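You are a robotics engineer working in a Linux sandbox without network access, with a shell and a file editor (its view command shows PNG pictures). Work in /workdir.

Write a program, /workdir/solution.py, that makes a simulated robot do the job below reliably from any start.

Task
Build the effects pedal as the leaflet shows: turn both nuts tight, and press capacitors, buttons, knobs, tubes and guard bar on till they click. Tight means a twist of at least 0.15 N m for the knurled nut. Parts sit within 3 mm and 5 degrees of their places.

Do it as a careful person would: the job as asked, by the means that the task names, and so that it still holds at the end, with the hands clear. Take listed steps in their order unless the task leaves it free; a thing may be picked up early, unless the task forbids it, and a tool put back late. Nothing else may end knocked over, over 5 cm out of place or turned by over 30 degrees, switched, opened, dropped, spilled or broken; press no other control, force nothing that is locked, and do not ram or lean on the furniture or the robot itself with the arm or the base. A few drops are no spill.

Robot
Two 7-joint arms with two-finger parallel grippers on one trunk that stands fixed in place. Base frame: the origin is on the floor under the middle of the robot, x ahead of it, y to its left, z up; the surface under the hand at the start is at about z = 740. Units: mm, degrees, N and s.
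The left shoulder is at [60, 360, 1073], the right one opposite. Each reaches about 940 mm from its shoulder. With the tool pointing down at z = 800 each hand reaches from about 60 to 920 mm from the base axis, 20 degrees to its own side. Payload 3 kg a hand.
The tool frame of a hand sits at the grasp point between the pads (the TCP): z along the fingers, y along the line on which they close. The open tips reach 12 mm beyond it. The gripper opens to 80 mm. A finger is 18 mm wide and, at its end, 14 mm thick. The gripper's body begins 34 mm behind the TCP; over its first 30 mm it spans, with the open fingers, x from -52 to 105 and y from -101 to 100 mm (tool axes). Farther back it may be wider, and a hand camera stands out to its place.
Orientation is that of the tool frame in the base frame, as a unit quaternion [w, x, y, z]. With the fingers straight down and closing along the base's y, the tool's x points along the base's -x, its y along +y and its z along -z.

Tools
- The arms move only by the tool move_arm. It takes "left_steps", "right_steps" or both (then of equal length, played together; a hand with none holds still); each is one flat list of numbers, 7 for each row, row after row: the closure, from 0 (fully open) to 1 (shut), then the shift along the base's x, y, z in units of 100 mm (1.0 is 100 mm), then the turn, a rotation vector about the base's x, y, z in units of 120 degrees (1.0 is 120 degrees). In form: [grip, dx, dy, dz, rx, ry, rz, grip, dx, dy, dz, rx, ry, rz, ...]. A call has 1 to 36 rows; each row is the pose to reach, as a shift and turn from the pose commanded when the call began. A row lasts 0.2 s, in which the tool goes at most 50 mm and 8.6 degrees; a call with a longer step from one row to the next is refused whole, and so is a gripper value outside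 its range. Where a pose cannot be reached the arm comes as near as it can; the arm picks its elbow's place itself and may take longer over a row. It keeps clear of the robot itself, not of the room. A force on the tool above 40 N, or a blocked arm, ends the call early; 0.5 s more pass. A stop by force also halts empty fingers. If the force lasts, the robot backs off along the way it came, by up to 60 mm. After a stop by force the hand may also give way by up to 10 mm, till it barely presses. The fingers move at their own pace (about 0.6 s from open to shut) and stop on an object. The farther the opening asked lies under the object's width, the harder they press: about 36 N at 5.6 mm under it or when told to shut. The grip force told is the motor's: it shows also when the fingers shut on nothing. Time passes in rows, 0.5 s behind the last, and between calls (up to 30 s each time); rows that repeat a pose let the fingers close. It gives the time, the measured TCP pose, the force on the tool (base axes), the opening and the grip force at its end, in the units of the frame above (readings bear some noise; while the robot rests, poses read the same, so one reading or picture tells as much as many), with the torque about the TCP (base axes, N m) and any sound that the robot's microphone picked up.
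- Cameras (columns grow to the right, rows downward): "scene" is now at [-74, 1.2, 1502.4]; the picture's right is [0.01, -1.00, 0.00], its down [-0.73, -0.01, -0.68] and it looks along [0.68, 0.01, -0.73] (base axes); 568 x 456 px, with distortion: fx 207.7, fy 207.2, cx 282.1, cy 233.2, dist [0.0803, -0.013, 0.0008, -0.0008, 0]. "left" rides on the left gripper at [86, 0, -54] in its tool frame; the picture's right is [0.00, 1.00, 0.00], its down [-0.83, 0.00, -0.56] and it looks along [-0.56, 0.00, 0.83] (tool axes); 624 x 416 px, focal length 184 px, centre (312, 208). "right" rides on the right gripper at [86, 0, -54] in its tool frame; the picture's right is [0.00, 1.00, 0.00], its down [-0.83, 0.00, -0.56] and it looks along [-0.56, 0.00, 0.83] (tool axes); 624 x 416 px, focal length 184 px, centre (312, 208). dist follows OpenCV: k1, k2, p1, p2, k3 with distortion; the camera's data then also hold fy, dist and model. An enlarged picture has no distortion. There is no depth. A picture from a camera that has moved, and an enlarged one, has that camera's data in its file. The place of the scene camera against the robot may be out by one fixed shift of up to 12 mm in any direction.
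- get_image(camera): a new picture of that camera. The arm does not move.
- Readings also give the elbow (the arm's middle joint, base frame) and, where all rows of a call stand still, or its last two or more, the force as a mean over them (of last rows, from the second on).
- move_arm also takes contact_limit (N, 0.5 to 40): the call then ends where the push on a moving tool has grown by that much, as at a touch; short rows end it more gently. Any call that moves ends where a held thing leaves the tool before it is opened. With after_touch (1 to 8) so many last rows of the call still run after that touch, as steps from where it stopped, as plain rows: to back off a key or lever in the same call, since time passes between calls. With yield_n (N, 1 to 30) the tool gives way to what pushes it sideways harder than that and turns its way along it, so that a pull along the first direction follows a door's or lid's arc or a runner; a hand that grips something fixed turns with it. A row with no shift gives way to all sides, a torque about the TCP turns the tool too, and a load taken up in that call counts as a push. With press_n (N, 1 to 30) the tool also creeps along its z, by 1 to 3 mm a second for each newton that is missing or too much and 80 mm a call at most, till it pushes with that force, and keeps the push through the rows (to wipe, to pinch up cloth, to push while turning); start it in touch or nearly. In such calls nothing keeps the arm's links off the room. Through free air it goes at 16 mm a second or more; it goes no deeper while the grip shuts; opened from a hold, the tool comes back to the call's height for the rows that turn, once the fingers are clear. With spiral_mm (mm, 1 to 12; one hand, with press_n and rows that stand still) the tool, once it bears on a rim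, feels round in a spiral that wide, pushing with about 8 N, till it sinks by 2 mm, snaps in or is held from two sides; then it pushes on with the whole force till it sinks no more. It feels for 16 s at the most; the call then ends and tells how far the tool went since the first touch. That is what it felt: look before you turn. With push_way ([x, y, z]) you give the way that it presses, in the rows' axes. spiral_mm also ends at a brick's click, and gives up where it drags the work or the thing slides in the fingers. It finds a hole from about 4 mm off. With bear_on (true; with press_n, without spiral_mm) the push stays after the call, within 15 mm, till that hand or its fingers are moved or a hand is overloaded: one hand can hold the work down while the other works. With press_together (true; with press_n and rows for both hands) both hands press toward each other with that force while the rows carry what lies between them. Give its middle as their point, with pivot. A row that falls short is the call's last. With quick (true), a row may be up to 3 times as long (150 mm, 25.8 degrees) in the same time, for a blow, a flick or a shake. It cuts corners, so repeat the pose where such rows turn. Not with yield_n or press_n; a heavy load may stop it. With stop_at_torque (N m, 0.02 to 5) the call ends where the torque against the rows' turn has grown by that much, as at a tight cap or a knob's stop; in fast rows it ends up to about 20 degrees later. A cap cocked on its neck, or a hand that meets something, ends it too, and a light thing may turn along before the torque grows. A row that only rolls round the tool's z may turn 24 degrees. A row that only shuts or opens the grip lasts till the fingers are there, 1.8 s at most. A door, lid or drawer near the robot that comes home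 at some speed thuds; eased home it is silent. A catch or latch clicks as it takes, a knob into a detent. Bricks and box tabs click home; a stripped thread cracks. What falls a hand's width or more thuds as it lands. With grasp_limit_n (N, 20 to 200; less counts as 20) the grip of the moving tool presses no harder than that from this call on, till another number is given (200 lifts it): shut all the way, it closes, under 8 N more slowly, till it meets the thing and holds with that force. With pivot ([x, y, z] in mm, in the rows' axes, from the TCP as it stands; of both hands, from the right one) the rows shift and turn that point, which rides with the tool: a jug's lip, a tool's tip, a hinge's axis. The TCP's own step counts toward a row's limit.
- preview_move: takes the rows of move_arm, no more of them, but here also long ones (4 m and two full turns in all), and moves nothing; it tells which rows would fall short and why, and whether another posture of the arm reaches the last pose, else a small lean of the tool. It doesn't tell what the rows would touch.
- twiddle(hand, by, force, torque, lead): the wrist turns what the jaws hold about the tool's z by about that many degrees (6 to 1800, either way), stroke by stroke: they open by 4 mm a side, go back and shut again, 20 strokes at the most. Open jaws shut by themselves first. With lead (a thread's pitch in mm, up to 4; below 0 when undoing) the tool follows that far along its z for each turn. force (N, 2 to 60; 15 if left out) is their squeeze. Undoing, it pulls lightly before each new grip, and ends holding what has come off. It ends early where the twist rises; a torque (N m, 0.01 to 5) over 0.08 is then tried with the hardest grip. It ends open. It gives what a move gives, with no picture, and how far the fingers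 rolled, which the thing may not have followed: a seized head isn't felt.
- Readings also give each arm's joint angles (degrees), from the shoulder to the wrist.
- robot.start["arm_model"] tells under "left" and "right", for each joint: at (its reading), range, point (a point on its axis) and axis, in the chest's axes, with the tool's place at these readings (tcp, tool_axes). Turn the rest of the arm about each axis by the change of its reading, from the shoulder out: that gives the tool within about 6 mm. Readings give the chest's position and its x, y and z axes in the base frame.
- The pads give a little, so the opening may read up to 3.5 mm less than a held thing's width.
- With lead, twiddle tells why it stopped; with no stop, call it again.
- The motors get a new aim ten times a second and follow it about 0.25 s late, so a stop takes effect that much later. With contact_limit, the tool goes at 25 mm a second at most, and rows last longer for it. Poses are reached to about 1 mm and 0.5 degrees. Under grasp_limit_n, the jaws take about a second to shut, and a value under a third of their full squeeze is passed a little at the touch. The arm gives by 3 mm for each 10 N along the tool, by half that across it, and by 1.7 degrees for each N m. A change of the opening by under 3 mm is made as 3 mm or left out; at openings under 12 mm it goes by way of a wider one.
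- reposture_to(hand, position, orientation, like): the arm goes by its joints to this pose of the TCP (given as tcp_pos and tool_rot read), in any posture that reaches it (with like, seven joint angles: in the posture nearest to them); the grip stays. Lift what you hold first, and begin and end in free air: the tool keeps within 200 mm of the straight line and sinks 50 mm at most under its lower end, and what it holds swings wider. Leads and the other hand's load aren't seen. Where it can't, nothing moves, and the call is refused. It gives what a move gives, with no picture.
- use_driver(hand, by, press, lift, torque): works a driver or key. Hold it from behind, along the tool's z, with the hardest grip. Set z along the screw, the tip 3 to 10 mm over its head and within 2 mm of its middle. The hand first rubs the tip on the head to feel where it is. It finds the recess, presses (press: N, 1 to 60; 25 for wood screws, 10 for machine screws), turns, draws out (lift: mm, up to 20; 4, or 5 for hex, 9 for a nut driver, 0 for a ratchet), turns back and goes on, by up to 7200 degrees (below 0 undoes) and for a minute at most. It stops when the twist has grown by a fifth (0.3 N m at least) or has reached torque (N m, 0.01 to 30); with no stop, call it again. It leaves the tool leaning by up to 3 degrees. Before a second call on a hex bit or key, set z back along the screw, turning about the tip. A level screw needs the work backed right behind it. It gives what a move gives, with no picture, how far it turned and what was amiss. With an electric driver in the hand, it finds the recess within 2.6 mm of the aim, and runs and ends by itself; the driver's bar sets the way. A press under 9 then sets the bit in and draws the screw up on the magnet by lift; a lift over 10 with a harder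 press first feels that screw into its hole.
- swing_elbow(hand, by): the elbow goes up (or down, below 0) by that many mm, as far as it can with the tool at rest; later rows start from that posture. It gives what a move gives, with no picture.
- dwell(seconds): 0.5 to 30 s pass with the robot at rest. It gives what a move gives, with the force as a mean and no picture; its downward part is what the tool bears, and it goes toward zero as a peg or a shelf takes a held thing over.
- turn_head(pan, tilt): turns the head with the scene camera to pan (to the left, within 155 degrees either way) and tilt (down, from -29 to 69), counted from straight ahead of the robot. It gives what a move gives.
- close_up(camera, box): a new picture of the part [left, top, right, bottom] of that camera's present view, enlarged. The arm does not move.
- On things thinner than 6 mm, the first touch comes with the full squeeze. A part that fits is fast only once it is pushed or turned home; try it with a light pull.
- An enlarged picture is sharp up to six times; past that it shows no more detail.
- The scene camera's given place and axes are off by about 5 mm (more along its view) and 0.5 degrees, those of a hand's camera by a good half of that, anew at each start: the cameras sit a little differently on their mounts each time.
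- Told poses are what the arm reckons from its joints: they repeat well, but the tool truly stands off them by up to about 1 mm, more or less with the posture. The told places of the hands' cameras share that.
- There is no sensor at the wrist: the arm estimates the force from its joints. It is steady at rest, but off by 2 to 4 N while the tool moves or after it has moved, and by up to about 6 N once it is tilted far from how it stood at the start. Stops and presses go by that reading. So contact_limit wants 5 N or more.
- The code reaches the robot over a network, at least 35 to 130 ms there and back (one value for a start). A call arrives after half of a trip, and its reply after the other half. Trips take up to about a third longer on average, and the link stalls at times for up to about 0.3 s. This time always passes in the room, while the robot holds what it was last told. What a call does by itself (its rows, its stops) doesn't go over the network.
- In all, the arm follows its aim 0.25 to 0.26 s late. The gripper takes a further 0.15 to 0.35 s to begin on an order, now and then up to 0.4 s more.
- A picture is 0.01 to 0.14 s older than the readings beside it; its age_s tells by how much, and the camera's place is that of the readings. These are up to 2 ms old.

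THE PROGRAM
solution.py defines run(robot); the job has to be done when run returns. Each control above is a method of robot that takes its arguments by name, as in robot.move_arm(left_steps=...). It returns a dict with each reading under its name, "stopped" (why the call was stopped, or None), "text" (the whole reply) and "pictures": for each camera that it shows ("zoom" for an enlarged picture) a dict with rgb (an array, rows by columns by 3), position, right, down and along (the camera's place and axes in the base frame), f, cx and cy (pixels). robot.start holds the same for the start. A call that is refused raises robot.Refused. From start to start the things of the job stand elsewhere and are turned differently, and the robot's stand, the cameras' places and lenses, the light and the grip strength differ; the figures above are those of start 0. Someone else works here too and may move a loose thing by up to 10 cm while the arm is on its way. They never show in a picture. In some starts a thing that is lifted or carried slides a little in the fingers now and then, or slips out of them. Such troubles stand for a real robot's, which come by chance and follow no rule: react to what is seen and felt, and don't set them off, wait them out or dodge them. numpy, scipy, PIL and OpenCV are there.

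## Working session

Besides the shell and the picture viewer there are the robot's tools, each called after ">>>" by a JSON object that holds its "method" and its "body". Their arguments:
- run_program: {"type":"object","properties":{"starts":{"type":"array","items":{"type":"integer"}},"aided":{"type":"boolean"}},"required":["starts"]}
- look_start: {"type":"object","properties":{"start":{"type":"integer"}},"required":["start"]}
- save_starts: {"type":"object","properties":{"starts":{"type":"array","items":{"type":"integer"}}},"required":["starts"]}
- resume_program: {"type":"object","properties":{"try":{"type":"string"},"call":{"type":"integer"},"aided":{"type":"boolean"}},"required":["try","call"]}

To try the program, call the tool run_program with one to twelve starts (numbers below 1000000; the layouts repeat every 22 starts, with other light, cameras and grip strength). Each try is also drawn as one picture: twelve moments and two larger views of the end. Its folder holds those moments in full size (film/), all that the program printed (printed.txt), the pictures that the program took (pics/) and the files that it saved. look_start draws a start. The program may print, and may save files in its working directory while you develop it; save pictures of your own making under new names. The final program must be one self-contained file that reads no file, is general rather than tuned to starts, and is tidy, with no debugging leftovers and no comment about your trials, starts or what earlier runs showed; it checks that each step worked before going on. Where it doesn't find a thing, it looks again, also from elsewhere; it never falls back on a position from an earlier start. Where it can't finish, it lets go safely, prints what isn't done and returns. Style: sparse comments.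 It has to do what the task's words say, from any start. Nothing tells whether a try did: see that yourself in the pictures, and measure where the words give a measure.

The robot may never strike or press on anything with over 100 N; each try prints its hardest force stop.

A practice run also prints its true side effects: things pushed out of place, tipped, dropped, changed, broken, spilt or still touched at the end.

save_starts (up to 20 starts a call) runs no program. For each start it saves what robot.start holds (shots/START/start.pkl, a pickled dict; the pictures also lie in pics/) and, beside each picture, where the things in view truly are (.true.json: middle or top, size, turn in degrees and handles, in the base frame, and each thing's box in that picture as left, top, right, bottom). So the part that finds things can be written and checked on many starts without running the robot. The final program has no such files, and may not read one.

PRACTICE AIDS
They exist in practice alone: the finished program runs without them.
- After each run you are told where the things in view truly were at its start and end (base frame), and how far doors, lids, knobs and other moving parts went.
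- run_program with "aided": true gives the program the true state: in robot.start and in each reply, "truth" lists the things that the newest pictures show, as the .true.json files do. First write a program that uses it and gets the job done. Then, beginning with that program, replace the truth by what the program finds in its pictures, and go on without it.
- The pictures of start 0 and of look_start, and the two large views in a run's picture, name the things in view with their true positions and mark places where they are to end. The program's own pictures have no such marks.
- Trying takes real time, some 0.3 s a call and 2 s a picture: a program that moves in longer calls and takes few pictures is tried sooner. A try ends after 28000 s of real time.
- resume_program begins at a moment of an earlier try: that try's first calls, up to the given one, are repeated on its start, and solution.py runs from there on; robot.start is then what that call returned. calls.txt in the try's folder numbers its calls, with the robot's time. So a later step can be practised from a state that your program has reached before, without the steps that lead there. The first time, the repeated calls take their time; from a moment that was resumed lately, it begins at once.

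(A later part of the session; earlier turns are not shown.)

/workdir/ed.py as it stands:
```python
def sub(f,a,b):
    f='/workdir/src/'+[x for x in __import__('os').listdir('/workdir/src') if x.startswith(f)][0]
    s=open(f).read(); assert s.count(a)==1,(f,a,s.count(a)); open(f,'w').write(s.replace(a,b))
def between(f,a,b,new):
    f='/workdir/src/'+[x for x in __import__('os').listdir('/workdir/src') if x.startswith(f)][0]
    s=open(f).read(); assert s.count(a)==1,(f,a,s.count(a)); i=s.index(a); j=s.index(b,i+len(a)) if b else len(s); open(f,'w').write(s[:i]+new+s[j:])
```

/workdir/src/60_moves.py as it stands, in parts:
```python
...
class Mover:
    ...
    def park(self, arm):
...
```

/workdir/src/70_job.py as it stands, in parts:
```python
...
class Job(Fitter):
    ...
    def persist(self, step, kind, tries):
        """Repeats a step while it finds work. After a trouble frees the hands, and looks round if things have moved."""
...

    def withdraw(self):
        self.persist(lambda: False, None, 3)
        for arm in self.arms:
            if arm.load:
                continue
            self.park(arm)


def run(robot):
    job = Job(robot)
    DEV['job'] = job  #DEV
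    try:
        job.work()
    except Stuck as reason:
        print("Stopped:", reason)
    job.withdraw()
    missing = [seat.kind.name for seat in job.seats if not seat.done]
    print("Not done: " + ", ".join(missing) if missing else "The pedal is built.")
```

```bash
cd /workdir; cat src/40_sight.py; cat build.py lg.py
```

```text
# ---------------------------------------------------------------- finding things

TRAY = 9
CELL = 1.5


class Thing:
    def __init__(self, kind, pose, score=1.0):
        self.kind, self.pose, self.score = kind, pose, score
        self.fixed = kind.name in ("base", "stand", "leaflet", "holder")
        self.inspected = self.carried = self.cleared = False
        self.setbacks = 0

    @property
    def pose(self):
        return self._pose

    @pose.setter
    def pose(self, pose):
        self._pose, self.points = pose, pose @ self.kind.points
        self.bounds = self.points.min(0), self.points.max(0)

    def distance(self, P):
        return self.kind.distance(self.pose.inv @ P)

    def overlaps(self, other):
        return (norm(self.pose.p - other.pose.p) < self.kind.size + other.kind.size and
                min(other.distance(np.vstack([self.points, self.pose.p])).min(), self.distance(other.points).min()) < -3)


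class Bench:
    """The mat on its tray, the table around it, and what is known to be on them."""

    def __init__(self, middle):
        self.level, self.middle, self.things, self.mistakes = middle[2], middle, [], []
        self.mat, self.half = Pose(middle), vec(400, 500)
        xs, ys = np.arange(-250, 235, CELL), np.arange(-460, 460, CELL)
        self.cells = middle + grid(xs, ys, [0]).reshape(len(xs), len(ys), 3)
        self.bare = np.zeros(self.cells.shape[:2], bool)

    def of(self, kind):
        return [thing for thing in self.things if thing.kind is kind]

    def with_things(self, things):
        bench = copy(self)
        bench.things = list(things)
        return bench

    def inside(self, P):
        """How far within the tray's border."""
        return (self.half - abs((self.mat.inv @ P)[..., :2])).min(-1)

    def floor(self, P, overhang=0):
        return self.level - TRAY * (self.inside(P) < -overhang)

    def support(self, p):
        """The height of the surface under a point."""
        heights = [self.floor(p, 4)]
        for thing in self.things:
            deck, q = thing.kind.deck, thing.pose.inv @ p
            if deck and q[2] > deck.hi[2] and (abs(q[:2]) < deck.hi[:2]).all():
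                heights.append((thing.pose @ vec(*q[:2], deck.hi[2]))[2])
        return max(heights)

    def over_floor(self, P):
        above = P[:, 2] - self.level
        return np.minimum(above + TRAY, np.maximum(above, -self.inside(P)))

    def clearance(self, P, ignore=(), limit=20):
        """The distance of each point from the nearest thing, up to the limit."""
        gap, lo, hi = np.full(len(P), float(limit)), P.min(0) - limit, P.max(0) + limit
        for thing in self.things:
            low, high = thing.bounds
            if thing not in ignore and (low < hi).all() and (high > lo).all():
                near = ((P > low - limit) & (P < high + limit)).all(1)
                if near.any():
                    gap[near] = np.minimum(gap[near], thing.distance(P[near]))
        return gap

    def screened(self, P, eye, own):
        """The share of the points that large things hide from the eye."""
        near = [t for t in self.things if t.kind.big and t not in own and norm(t.pose.p - P[0]) < 300]
        return float(hidden(P, eye, [Placed(solid, t.pose) for t in near for solid in t.kind.opaque], 0).mean())

    def rectangle(self, mask):
        """The pose and half sizes of the smallest rectangle around the cells."""
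        centre, size, degrees = cv2.minAreaRect((self.cells[mask] - self.middle)[:, :2].astype(np.float32))
        return Pose(self.middle + vec(*centre, 0), turn(Z, degrees)), vec(*size) / 2


class View:
    """Pictures from one camera position, laid out on the bench's cells at a height over the mat or over a thing's deck."""

    def __init__(self, pictures, bench, height=10, on=None):
        self.pictures, self.bench, self.eye = pictures, bench, pictures[0].camera.p
        self.ground = (on.pose @ on.kind.deck.hi)[2] if on else bench.level
        self.P = P = bench.cells + (self.ground - bench.level + height) * Z
        self.tints, self.source = np.zeros(P.shape, np.float32), np.full(P.shape[:2], -1)
        best = np.zeros(P.shape[:2])
        if on:
            best[(abs((bench.of(BASE)[0].pose.inv @ P)[..., :2]) > BASE.deck.hi[:2] + 10).any(-1)] = np.inf
        for k, picture in enumerate(pictures):
            uv = picture.project(P)
            merit = np.minimum(np.minimum(uv, vec(picture.width, picture.height) - uv).min(-1), 60) * picture.f
            take = merit > best
            take[take] = picture.shows(P[take])
            self.tints[take], self.source[take], best[take] = picture.tint(P[take]), k, merit[take]
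        self.free = (self.source >= 0).astype(np.uint8)

    def slid(self, P, z):
        """The points, moved along their lines of sight to a level."""
        return self.eye + (P - self.eye) * (z - self.eye[2]) / np.minimum(P[..., 2:] - self.eye[2], -40)

    def blank(self, thing):
        for P in (thing.pose @ solid.points for solid in thing.kind.solids):
            if self.ground == self.bench.level or P[:, 2].max() > self.ground + 1:
                cells = (self.slid(P, self.P[0, 0, 2]) - self.P[0, 0]) / CELL
                hull = cv2.convexHull(np.round(cells[:, 1::-1]).astype(np.int32))
                cv2.fillConvexPoly(self.free, hull, 0)
                cv2.polylines(self.free, [hull], True, 0, 3)

    def peaks(self, cue, radius, count):
        """The cells around which a patch of the cue stands out most."""
        cue = (cue * self.free).astype(np.float32)
        narrow, wide = (cv2.GaussianBlur(cue, (0, 0), k * radius / CELL) for k in (0.7, 1.6))
        response, found = (narrow - 0.8 * wide) * (self.source >= 0), []
        while len(found) < count and response.max() > 0.035:
            found.append(np.unravel_index(response.argmax(), response.shape))
            cv2.circle(response, (int(found[-1][1]), int(found[-1][0])), int(1.8 * radius / CELL), 0, -1)
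        return found

    def sightings(self, kind, count):
        cue = kind.cue(self.tints) * (self.bench.inside(self.P) > {STAND: 14, BAR: -50}.get(kind, -np.inf))
        height = {COVER: 30, TRANSFORMER: 20}.get(kind, 10)
        radius = {BAR: 66, TUBE: 16}.get(kind, 30 if kind.patch > 30 else 10)
        found = []
        for cell in self.peaks(cue, kind.patch, count):
            point = self.slid(self.P[cell], self.ground + self.bench.floor(self.P[cell]) - self.bench.level + height)
            around = point + 0.6 * kind.size * grid((-1, 0, 1), (-1, 0, 1), [0])
            shown = [p for p in self.pictures if p.shows(around).any()] if kind.big else []
            found.append(locate(kind, point, shown or [self.pictures[self.source[cell]]], self.bench, radius))
        return found


def agreement(kind, pose, pictures):
    """How much more the part's place than its surroundings has the part's colour."""
    inside, outside = [], []
    for picture in pictures:
        spots = pose @ kind.spots
        halo = pose.p + (kind.size + 5) * rim(1, 0, ANY)[:, 0] @ swing(Z, picture.camera.p - pose.p).T
        if kind is BAR:
            halo = pose @ np.vstack([kind.spots * vec(1, 1 + 0.2 * s, 1) + 12 * s * Z for s in SIDES])
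        spots, halo = spots[picture.shows(spots)], halo[picture.shows(halo)]
        for P, rates in ((spots, inside), (halo, outside)):
            tints = picture.tint(P)
            if len(halo) > 4:
                tints[:, 2] = picture.light(P) - np.median(picture.light(halo))
            rates += list(kind.cue(tints))
    return np.mean(inside or [0]) - (2 if kind is BAR else 0 if kind.big else 1) * np.mean(outside or [0])


def rated(kind, fit, pictures):
    tint = ramp(agreement(kind, fit.pose, pictures), 0.05, 0.7 if kind is STAND else 0.5)
    least = 0.8 if kind is TUBE and pictures[0].scale(fit.pose.p) > 3.5 else 0.3
    edges = ramp(fit.seen, 0.15, 0.55) * fit.quality / (0.8 if kind is TUBE else 1)
    return Thing(kind, fit.pose, float((least + (1 - least) * tint) * edges))


def best(things):
    return max(things, key=lambda thing: thing.score)


def tilts(pose, degrees):
    return [pose.nudged(np.r_[0, 0, 0, degrees * heading(a)]) for a in range(0, 360, 60)]


def locate(kind, point, pictures, bench, radius):
    """The thing that best explains the pictures, lying at rest within the radius of the point."""
    step = 5 if kind.patch > 30 else 3 if kind is BAR else 2
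    poses = [Pose((*point[:2], bench.support(point) + height), R) for R, height in kind.rests]
    if kind is STAND:
        poses = [pose.shifted(58 * s * pose.R[:, 1]) for pose in poses for s in SIDES]
    poses = sweep(kind, poses, pictures, level_shifts(radius, step), step)
    upright = [pose for pose in poses[3:] if kind.round and pose.axis[2] > 0.9]
    spread = (6, 6, 4, 5, 5, 5) if kind in (BOARD, BAR) else (6, 6, 1, 1, 1, 5) if kind.big else (4, 4, 1.5, 8, 8, 8)
    reaches = (6, 4, 3, 2, 1.2) if step > 2 else (2.5, 1.5, 1)
    return best(rated(kind, Fit(kind, pose, pictures, spread, reaches), pictures) for pose in poses[:3] + upright)


def flipped(pose):
    return pose @ Pose(R=turn(X, 180))


def resting(kind, R):
    """The nearest attitude in which the part lies flat, and the height of its origin then."""
    ups = [(s * rest[2], height) for rest, height in kind.rests for s in SIDES]
    if kind.round:
        ups = [(np.sign(R[2, 2]) * Z, kind.half), (unit(R[2] * vec(1, 1, 0)), kind.radius)]
    up, height = max(ups, key=lambda rest: R[2] @ rest[0])
    return swing(R @ up, Z) @ R, height


def at_rest(kind, pose, bench):
    R, height = resting(kind, pose.R)
    return Pose((*pose.p[:2], bench.support(pose.p) + height), R)


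def refine(thing, pictures, bench, radius=8):
    """The thing as close pictures show it: flat on the bench, unless a tilt explains them clearly better."""
    kind = thing.kind

    def fitted(pose, spread, reaches=(2.5, 1.5, 0.9, 0.6)):
        pose = Fit(kind, pose, pictures, spread, reaches).pose
        if kind is TUBE and abs(pose.axis[2]) < 0.6 and sum(tube_marks(pose, picture) for picture in pictures) < 0:
            pose = flipped(pose)
        seen = rated(kind, Fit(kind, pose, pictures, spread, (0.8, 0.6)), pictures)
        seen.score += 0.1 * (thing.inspected and angle(seen.pose.axis, thing.pose.axis) < 10)
        return seen

    free, resting = (5, 5, 5, 15, 15, 15), (4, 4, 0.4, 1, 1, 8)
    starts = sweep(kind, [thing.pose], pictures, level_shifts(radius, 2), 2)
    if not kind.big:
        starts.append(locate(kind, thing.pose.p, pictures, bench, radius).pose)
    loose = best(fitted(pose, free) for pose in starts)
    if kind in (BOARD, BAR):
        return loose
    flat = best(fitted(at_rest(kind, pose, bench), resting) for pose in starts + [loose.pose])
    others = [t for t in bench.things if t.kind is not kind or norm(t.pose.p - thing.pose.p) > 5]
    propped = abs(bench.inside(flat.pose.p)) < kind.size or any(t.distance(flat.points).min() < 1 for t in others)
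    if not kind.big and (propped or flat.score < 0.6):
        loose = best([loose] + [fitted(pose, free, (3, 2, 1.3, 0.9)) for pose in tilts(loose.pose, 22)])
    tilted = norm(loose.pose.gap(at_rest(kind, loose.pose, bench))[3:]) > 6
    return loose if loose.score > flat.score + (0.04 if propped and tilted else 0.2) else flat


def tube_marks(pose, picture):
    """Above zero if the pose has the tube's shiny cap at its top, and the striped pins at its foot."""
    out = unit((pose.inv @ picture.camera.p) * vec(1, 1, 0))

    def band(r, z):
        P = pose @ vec(*[r * turn(Z, a) @ out + (z + dz) * Z for a in range(-45, 46, 3) for dz in (-0.7, 0, 0.7)])
        return picture.light(P).reshape(-1, 3).mean(1) if picture.shows(P).mean() > 0.7 else np.zeros(31)

    foot, top = band(6.4, -21), band(6.4, 21)
    stripes = [abs(light[4:] - light[:-4]).mean() for light in (band(6, -16.6), band(6, 16.6))]
    return (top.mean() - foot.mean()) * (top.any() and foot.any()) + stripes[0] - stripes[1]


def top_marks(thing, picture):
    """Above zero if the end that the picture shows says that the part's z points to its top."""
    kind, pose = thing.kind, thing.pose
    end = np.sign((picture.camera.p - pose.p) @ pose.axis)
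    middle, ring = (pose @ np.concatenate([rim(r, end * kind.half, ANY)[:, 0] for r in radii])
                    for radii in ((0.8, 1.6, 2.4), (kind.radius - 3.5, kind.radius - 2)))
    facing = end * unit(picture.camera.p - middle[0]) @ pose.axis
    if picture.shows(middle).mean() < 0.9:
        return 0.0
    if kind is CAPACITOR:
        foot = kind.cue(picture.tint(middle)).mean()
    else:
        foot = ramp(np.median(picture.light(ring)) - np.percentile(picture.light(middle), 30), 0.06, 0.26)
    return float(end * ramp(facing, 0.15, 0.45) * (1 - 2 * foot))


def aligned(kind, pose, reference):
    """Of the poses that look like this one, the nearest to the reference."""
    if kind.round:
        sign = 1 if kind is TUBE else np.sign(pose.axis @ reference.axis)
        return Pose(pose.p, swing(reference.axis, sign * pose.axis) @ reference.R)
    axes = [X, Y, Z] if kind is TRANSFORMER else [Z] if kind in (STAND, BAR) else []
    return min([pose] + [pose @ Pose(R=turn(axis, 180)) for axis in axes], key=lambda p: norm(p.gap(reference)[3:]))


def mat_tint(picture, P):
    """The mat is the bluest large area on the table."""
    tints = picture.tint(P[picture.shows(P)]) + picture.mount.cast
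    blue = tints[:, 1] - tints[:, 0]
    return np.median(tints[blue > np.percentile(blue, 80) - 0.12], 0) * vec(1, 1, 0)


def patches(mask, least):
    """The connected patches of a mask that cover at least so many square mm."""
    n, labels, stats, _ = cv2.connectedComponentsWithStats(mask.astype(np.uint8))
    return [labels == k for k in range(1, n) if stats[k, cv2.CC_STAT_AREA] * CELL ** 2 >= least]


def find_mat(bench, views):
    plain = np.any([(like(view.tints, 0, 0, 0.11) > 0.4) & (view.free > 0) for view in views], 0)
    pieces = patches(cv2.morphologyEx(plain.astype(np.uint8), cv2.MORPH_OPEN, np.ones((5, 5))), 8000)
    if pieces:
        bench.mat, half = bench.rectangle(np.any(pieces, 0))
        bench.half, bench.bare = half + 3.5, np.any(pieces, 0)
    return bool(pieces)


def find_leaflet(bench, pictures):
    poses = [Pose(bench.middle + vec(220, 0, -TRAY), R) for R, _ in LEAFLET.rests]
    pose = sweep(LEAFLET, poses, pictures, grid(np.arange(-72, 73, 8), np.arange(-200, 201, 10), [0]), 8)[0]
    fit = Fit(LEAFLET, pose, pictures, (20, 20, 0.5, 0.1, 0.1, 5), (14, 10, 7, 5))
    return Thing(LEAFLET, fit.pose if fit.quality > 0.4 else Pose(bench.middle + vec(180, 0, -TRAY)), fit.quality)


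def find_holders(bench, views):
    """The wooden rails and rings on the mat, as blocks to keep clear of."""
    wood = np.any([(wooden(view.tints) > 0.4) & (view.free > 0) for view in views], 0) & (bench.inside(bench.cells) > 14)
    holders = []
    for patch in patches(cv2.morphologyEx(wood.astype(np.uint8), cv2.MORPH_OPEN, np.ones((2, 2))), 90):
        pose, (a, b) = bench.rectangle(patch)
        solid = Post(max(a, b), (0, 12)) if min(a, b) > 0.8 * max(a, b) else Box((-a, a), (-b, b), (0, 9))
        holders.append(Thing(Kind("holder", [solid], None, None, [], 0, np.hypot(a, b) + 6, []), pose))
    return holders


def stood(stand):
    """The bar's pose in its stand."""
    return stand.pose.shifted(43 * Z)


def holds_bar(stand, pictures):
    fit = Fit(BAR, stood(stand), pictures, (1, 1, 1, 1, 1, 1))
    return fit.quality > 0.5 and fit.seen > 0.5


def take_stock(bench, views, wanted):
    """Adds the things that the views show to the bench, up to the wanted number of each kind."""
    def admit(found):
        for thing in sorted(found, key=lambda t: -t.score):
            mistaken = any(kind is thing.kind and norm(p - thing.pose.p) < 8 for kind, p in bench.mistakes)
            solid = [t for t in bench.things if t.kind.cue and (t.kind, thing.kind) != (STAND, BAR)]
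            if (thing.score > 0.4 and len(bench.of(thing.kind)) < wanted[thing.kind] and not mistaken
                    and not any(thing.overlaps(t) for t in solid)):
                for new in [thing] + [Thing(BAR, stood(thing))] * (thing.kind is STAND):
                    bench.things.append(new)
                    for view in views:
                        view.blank(new)

    def seek(kind):
        lacking = wanted[kind] - len(bench.of(kind))
        if lacking <= 0:
            return []
        found = [thing for view in views for thing in view.sightings(kind, 2 if kind.patch > 30 else lacking + 3)]
        if kind is BAR:
            found += [Thing(BAR, stood(stand)) for stand in bench.of(STAND) for view in views if holds_bar(stand, view.pictures)]
        return found

    for view in views:
        for thing in bench.things:
            view.blank(thing)
    for kind in wanted:
        if kind.size > 25 and not kind.round and kind is not BAR:
            admit(seek(kind))
    admit([thing for kind in wanted if kind.round and kind not in (NUT, CREAM_KNOB) for thing in seek(kind)])
    admit([thing for kind in wanted if kind in (NUT, CREAM_KNOB) for thing in seek(kind)])
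    if BAR in wanted:
        admit(seek(BAR))
import sys,glob,re
final='--final' in sys.argv
extra=[a for a in sys.argv[1:] if a.endswith('.py')]
out=''
for f in sorted(glob.glob('/workdir/src/*.py')):
    if final and 'dev' in f: continue
    out+=open(f).read()
for f in extra: out+='\n'+open(f).read()
if final: out=''.join(l for l in out.splitlines(True) if '#DEV' not in l)
else: out+="\nDEV['live']=True\n"
compile(out,'solution.py','exec')
open('/workdir/solution.py','w').write(out); print(len(out.splitlines()),'lines')
import sys,re
f=f'/workdir/runs/{sys.argv[1]}/log.txt'
mode=sys.argv[2] if len(sys.argv)>2 else 'top'
lo,hi=(int(sys.argv[3]),int(sys.argv[4])) if len(sys.argv)>4 else (0,99999)
n=0
for l in open(f):
    l=re.sub(r'\s+',' ',l.strip()).replace('[ ','[').replace(' ]',']').replace('. ',' ').replace('.]',']').replace(', ',',').replace('np.float64','').replace('array','')
    m=re.match(r'\.(\d+) ',l)
    if m:
        n=int(m[1])
        if mode=='top':
            t=re.sub(r'^.*? j \[[^\]]*\]\s*(\{.*?\})?','',l).strip()
            t=re.sub(r'stopped in row \d+ \(\w+ hand\): the force on the tool changed.*','',t); t=re.sub(r'; the commanded pose.*','',t)
            if t and lo<=n<=hi: print(f' .{n}',t[:160])
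            continue
        if mode=='quiet': continue
    if lo<=n<=hi and not (len(sys.argv)>5 and re.match(sys.argv[5],l)): print(l[:(330 if mode=='all' else 150)])
```

```bash
cd /workdir; python - <<'E'
from ed import *
sub('70','''    def withdraw(self):
        self.persist(lambda: False, None, 3)
        for arm in self.arms:
            if arm.load:
                continue
            self.park(arm)
''','''    def withdraw(self):
        for arm in self.arms:
            self.park(arm)
''')
sub('70','''    job.withdraw()
''','''    job.persist(job.withdraw, None, 3)
''')
E
python build.py
```

```text
2390 lines
```

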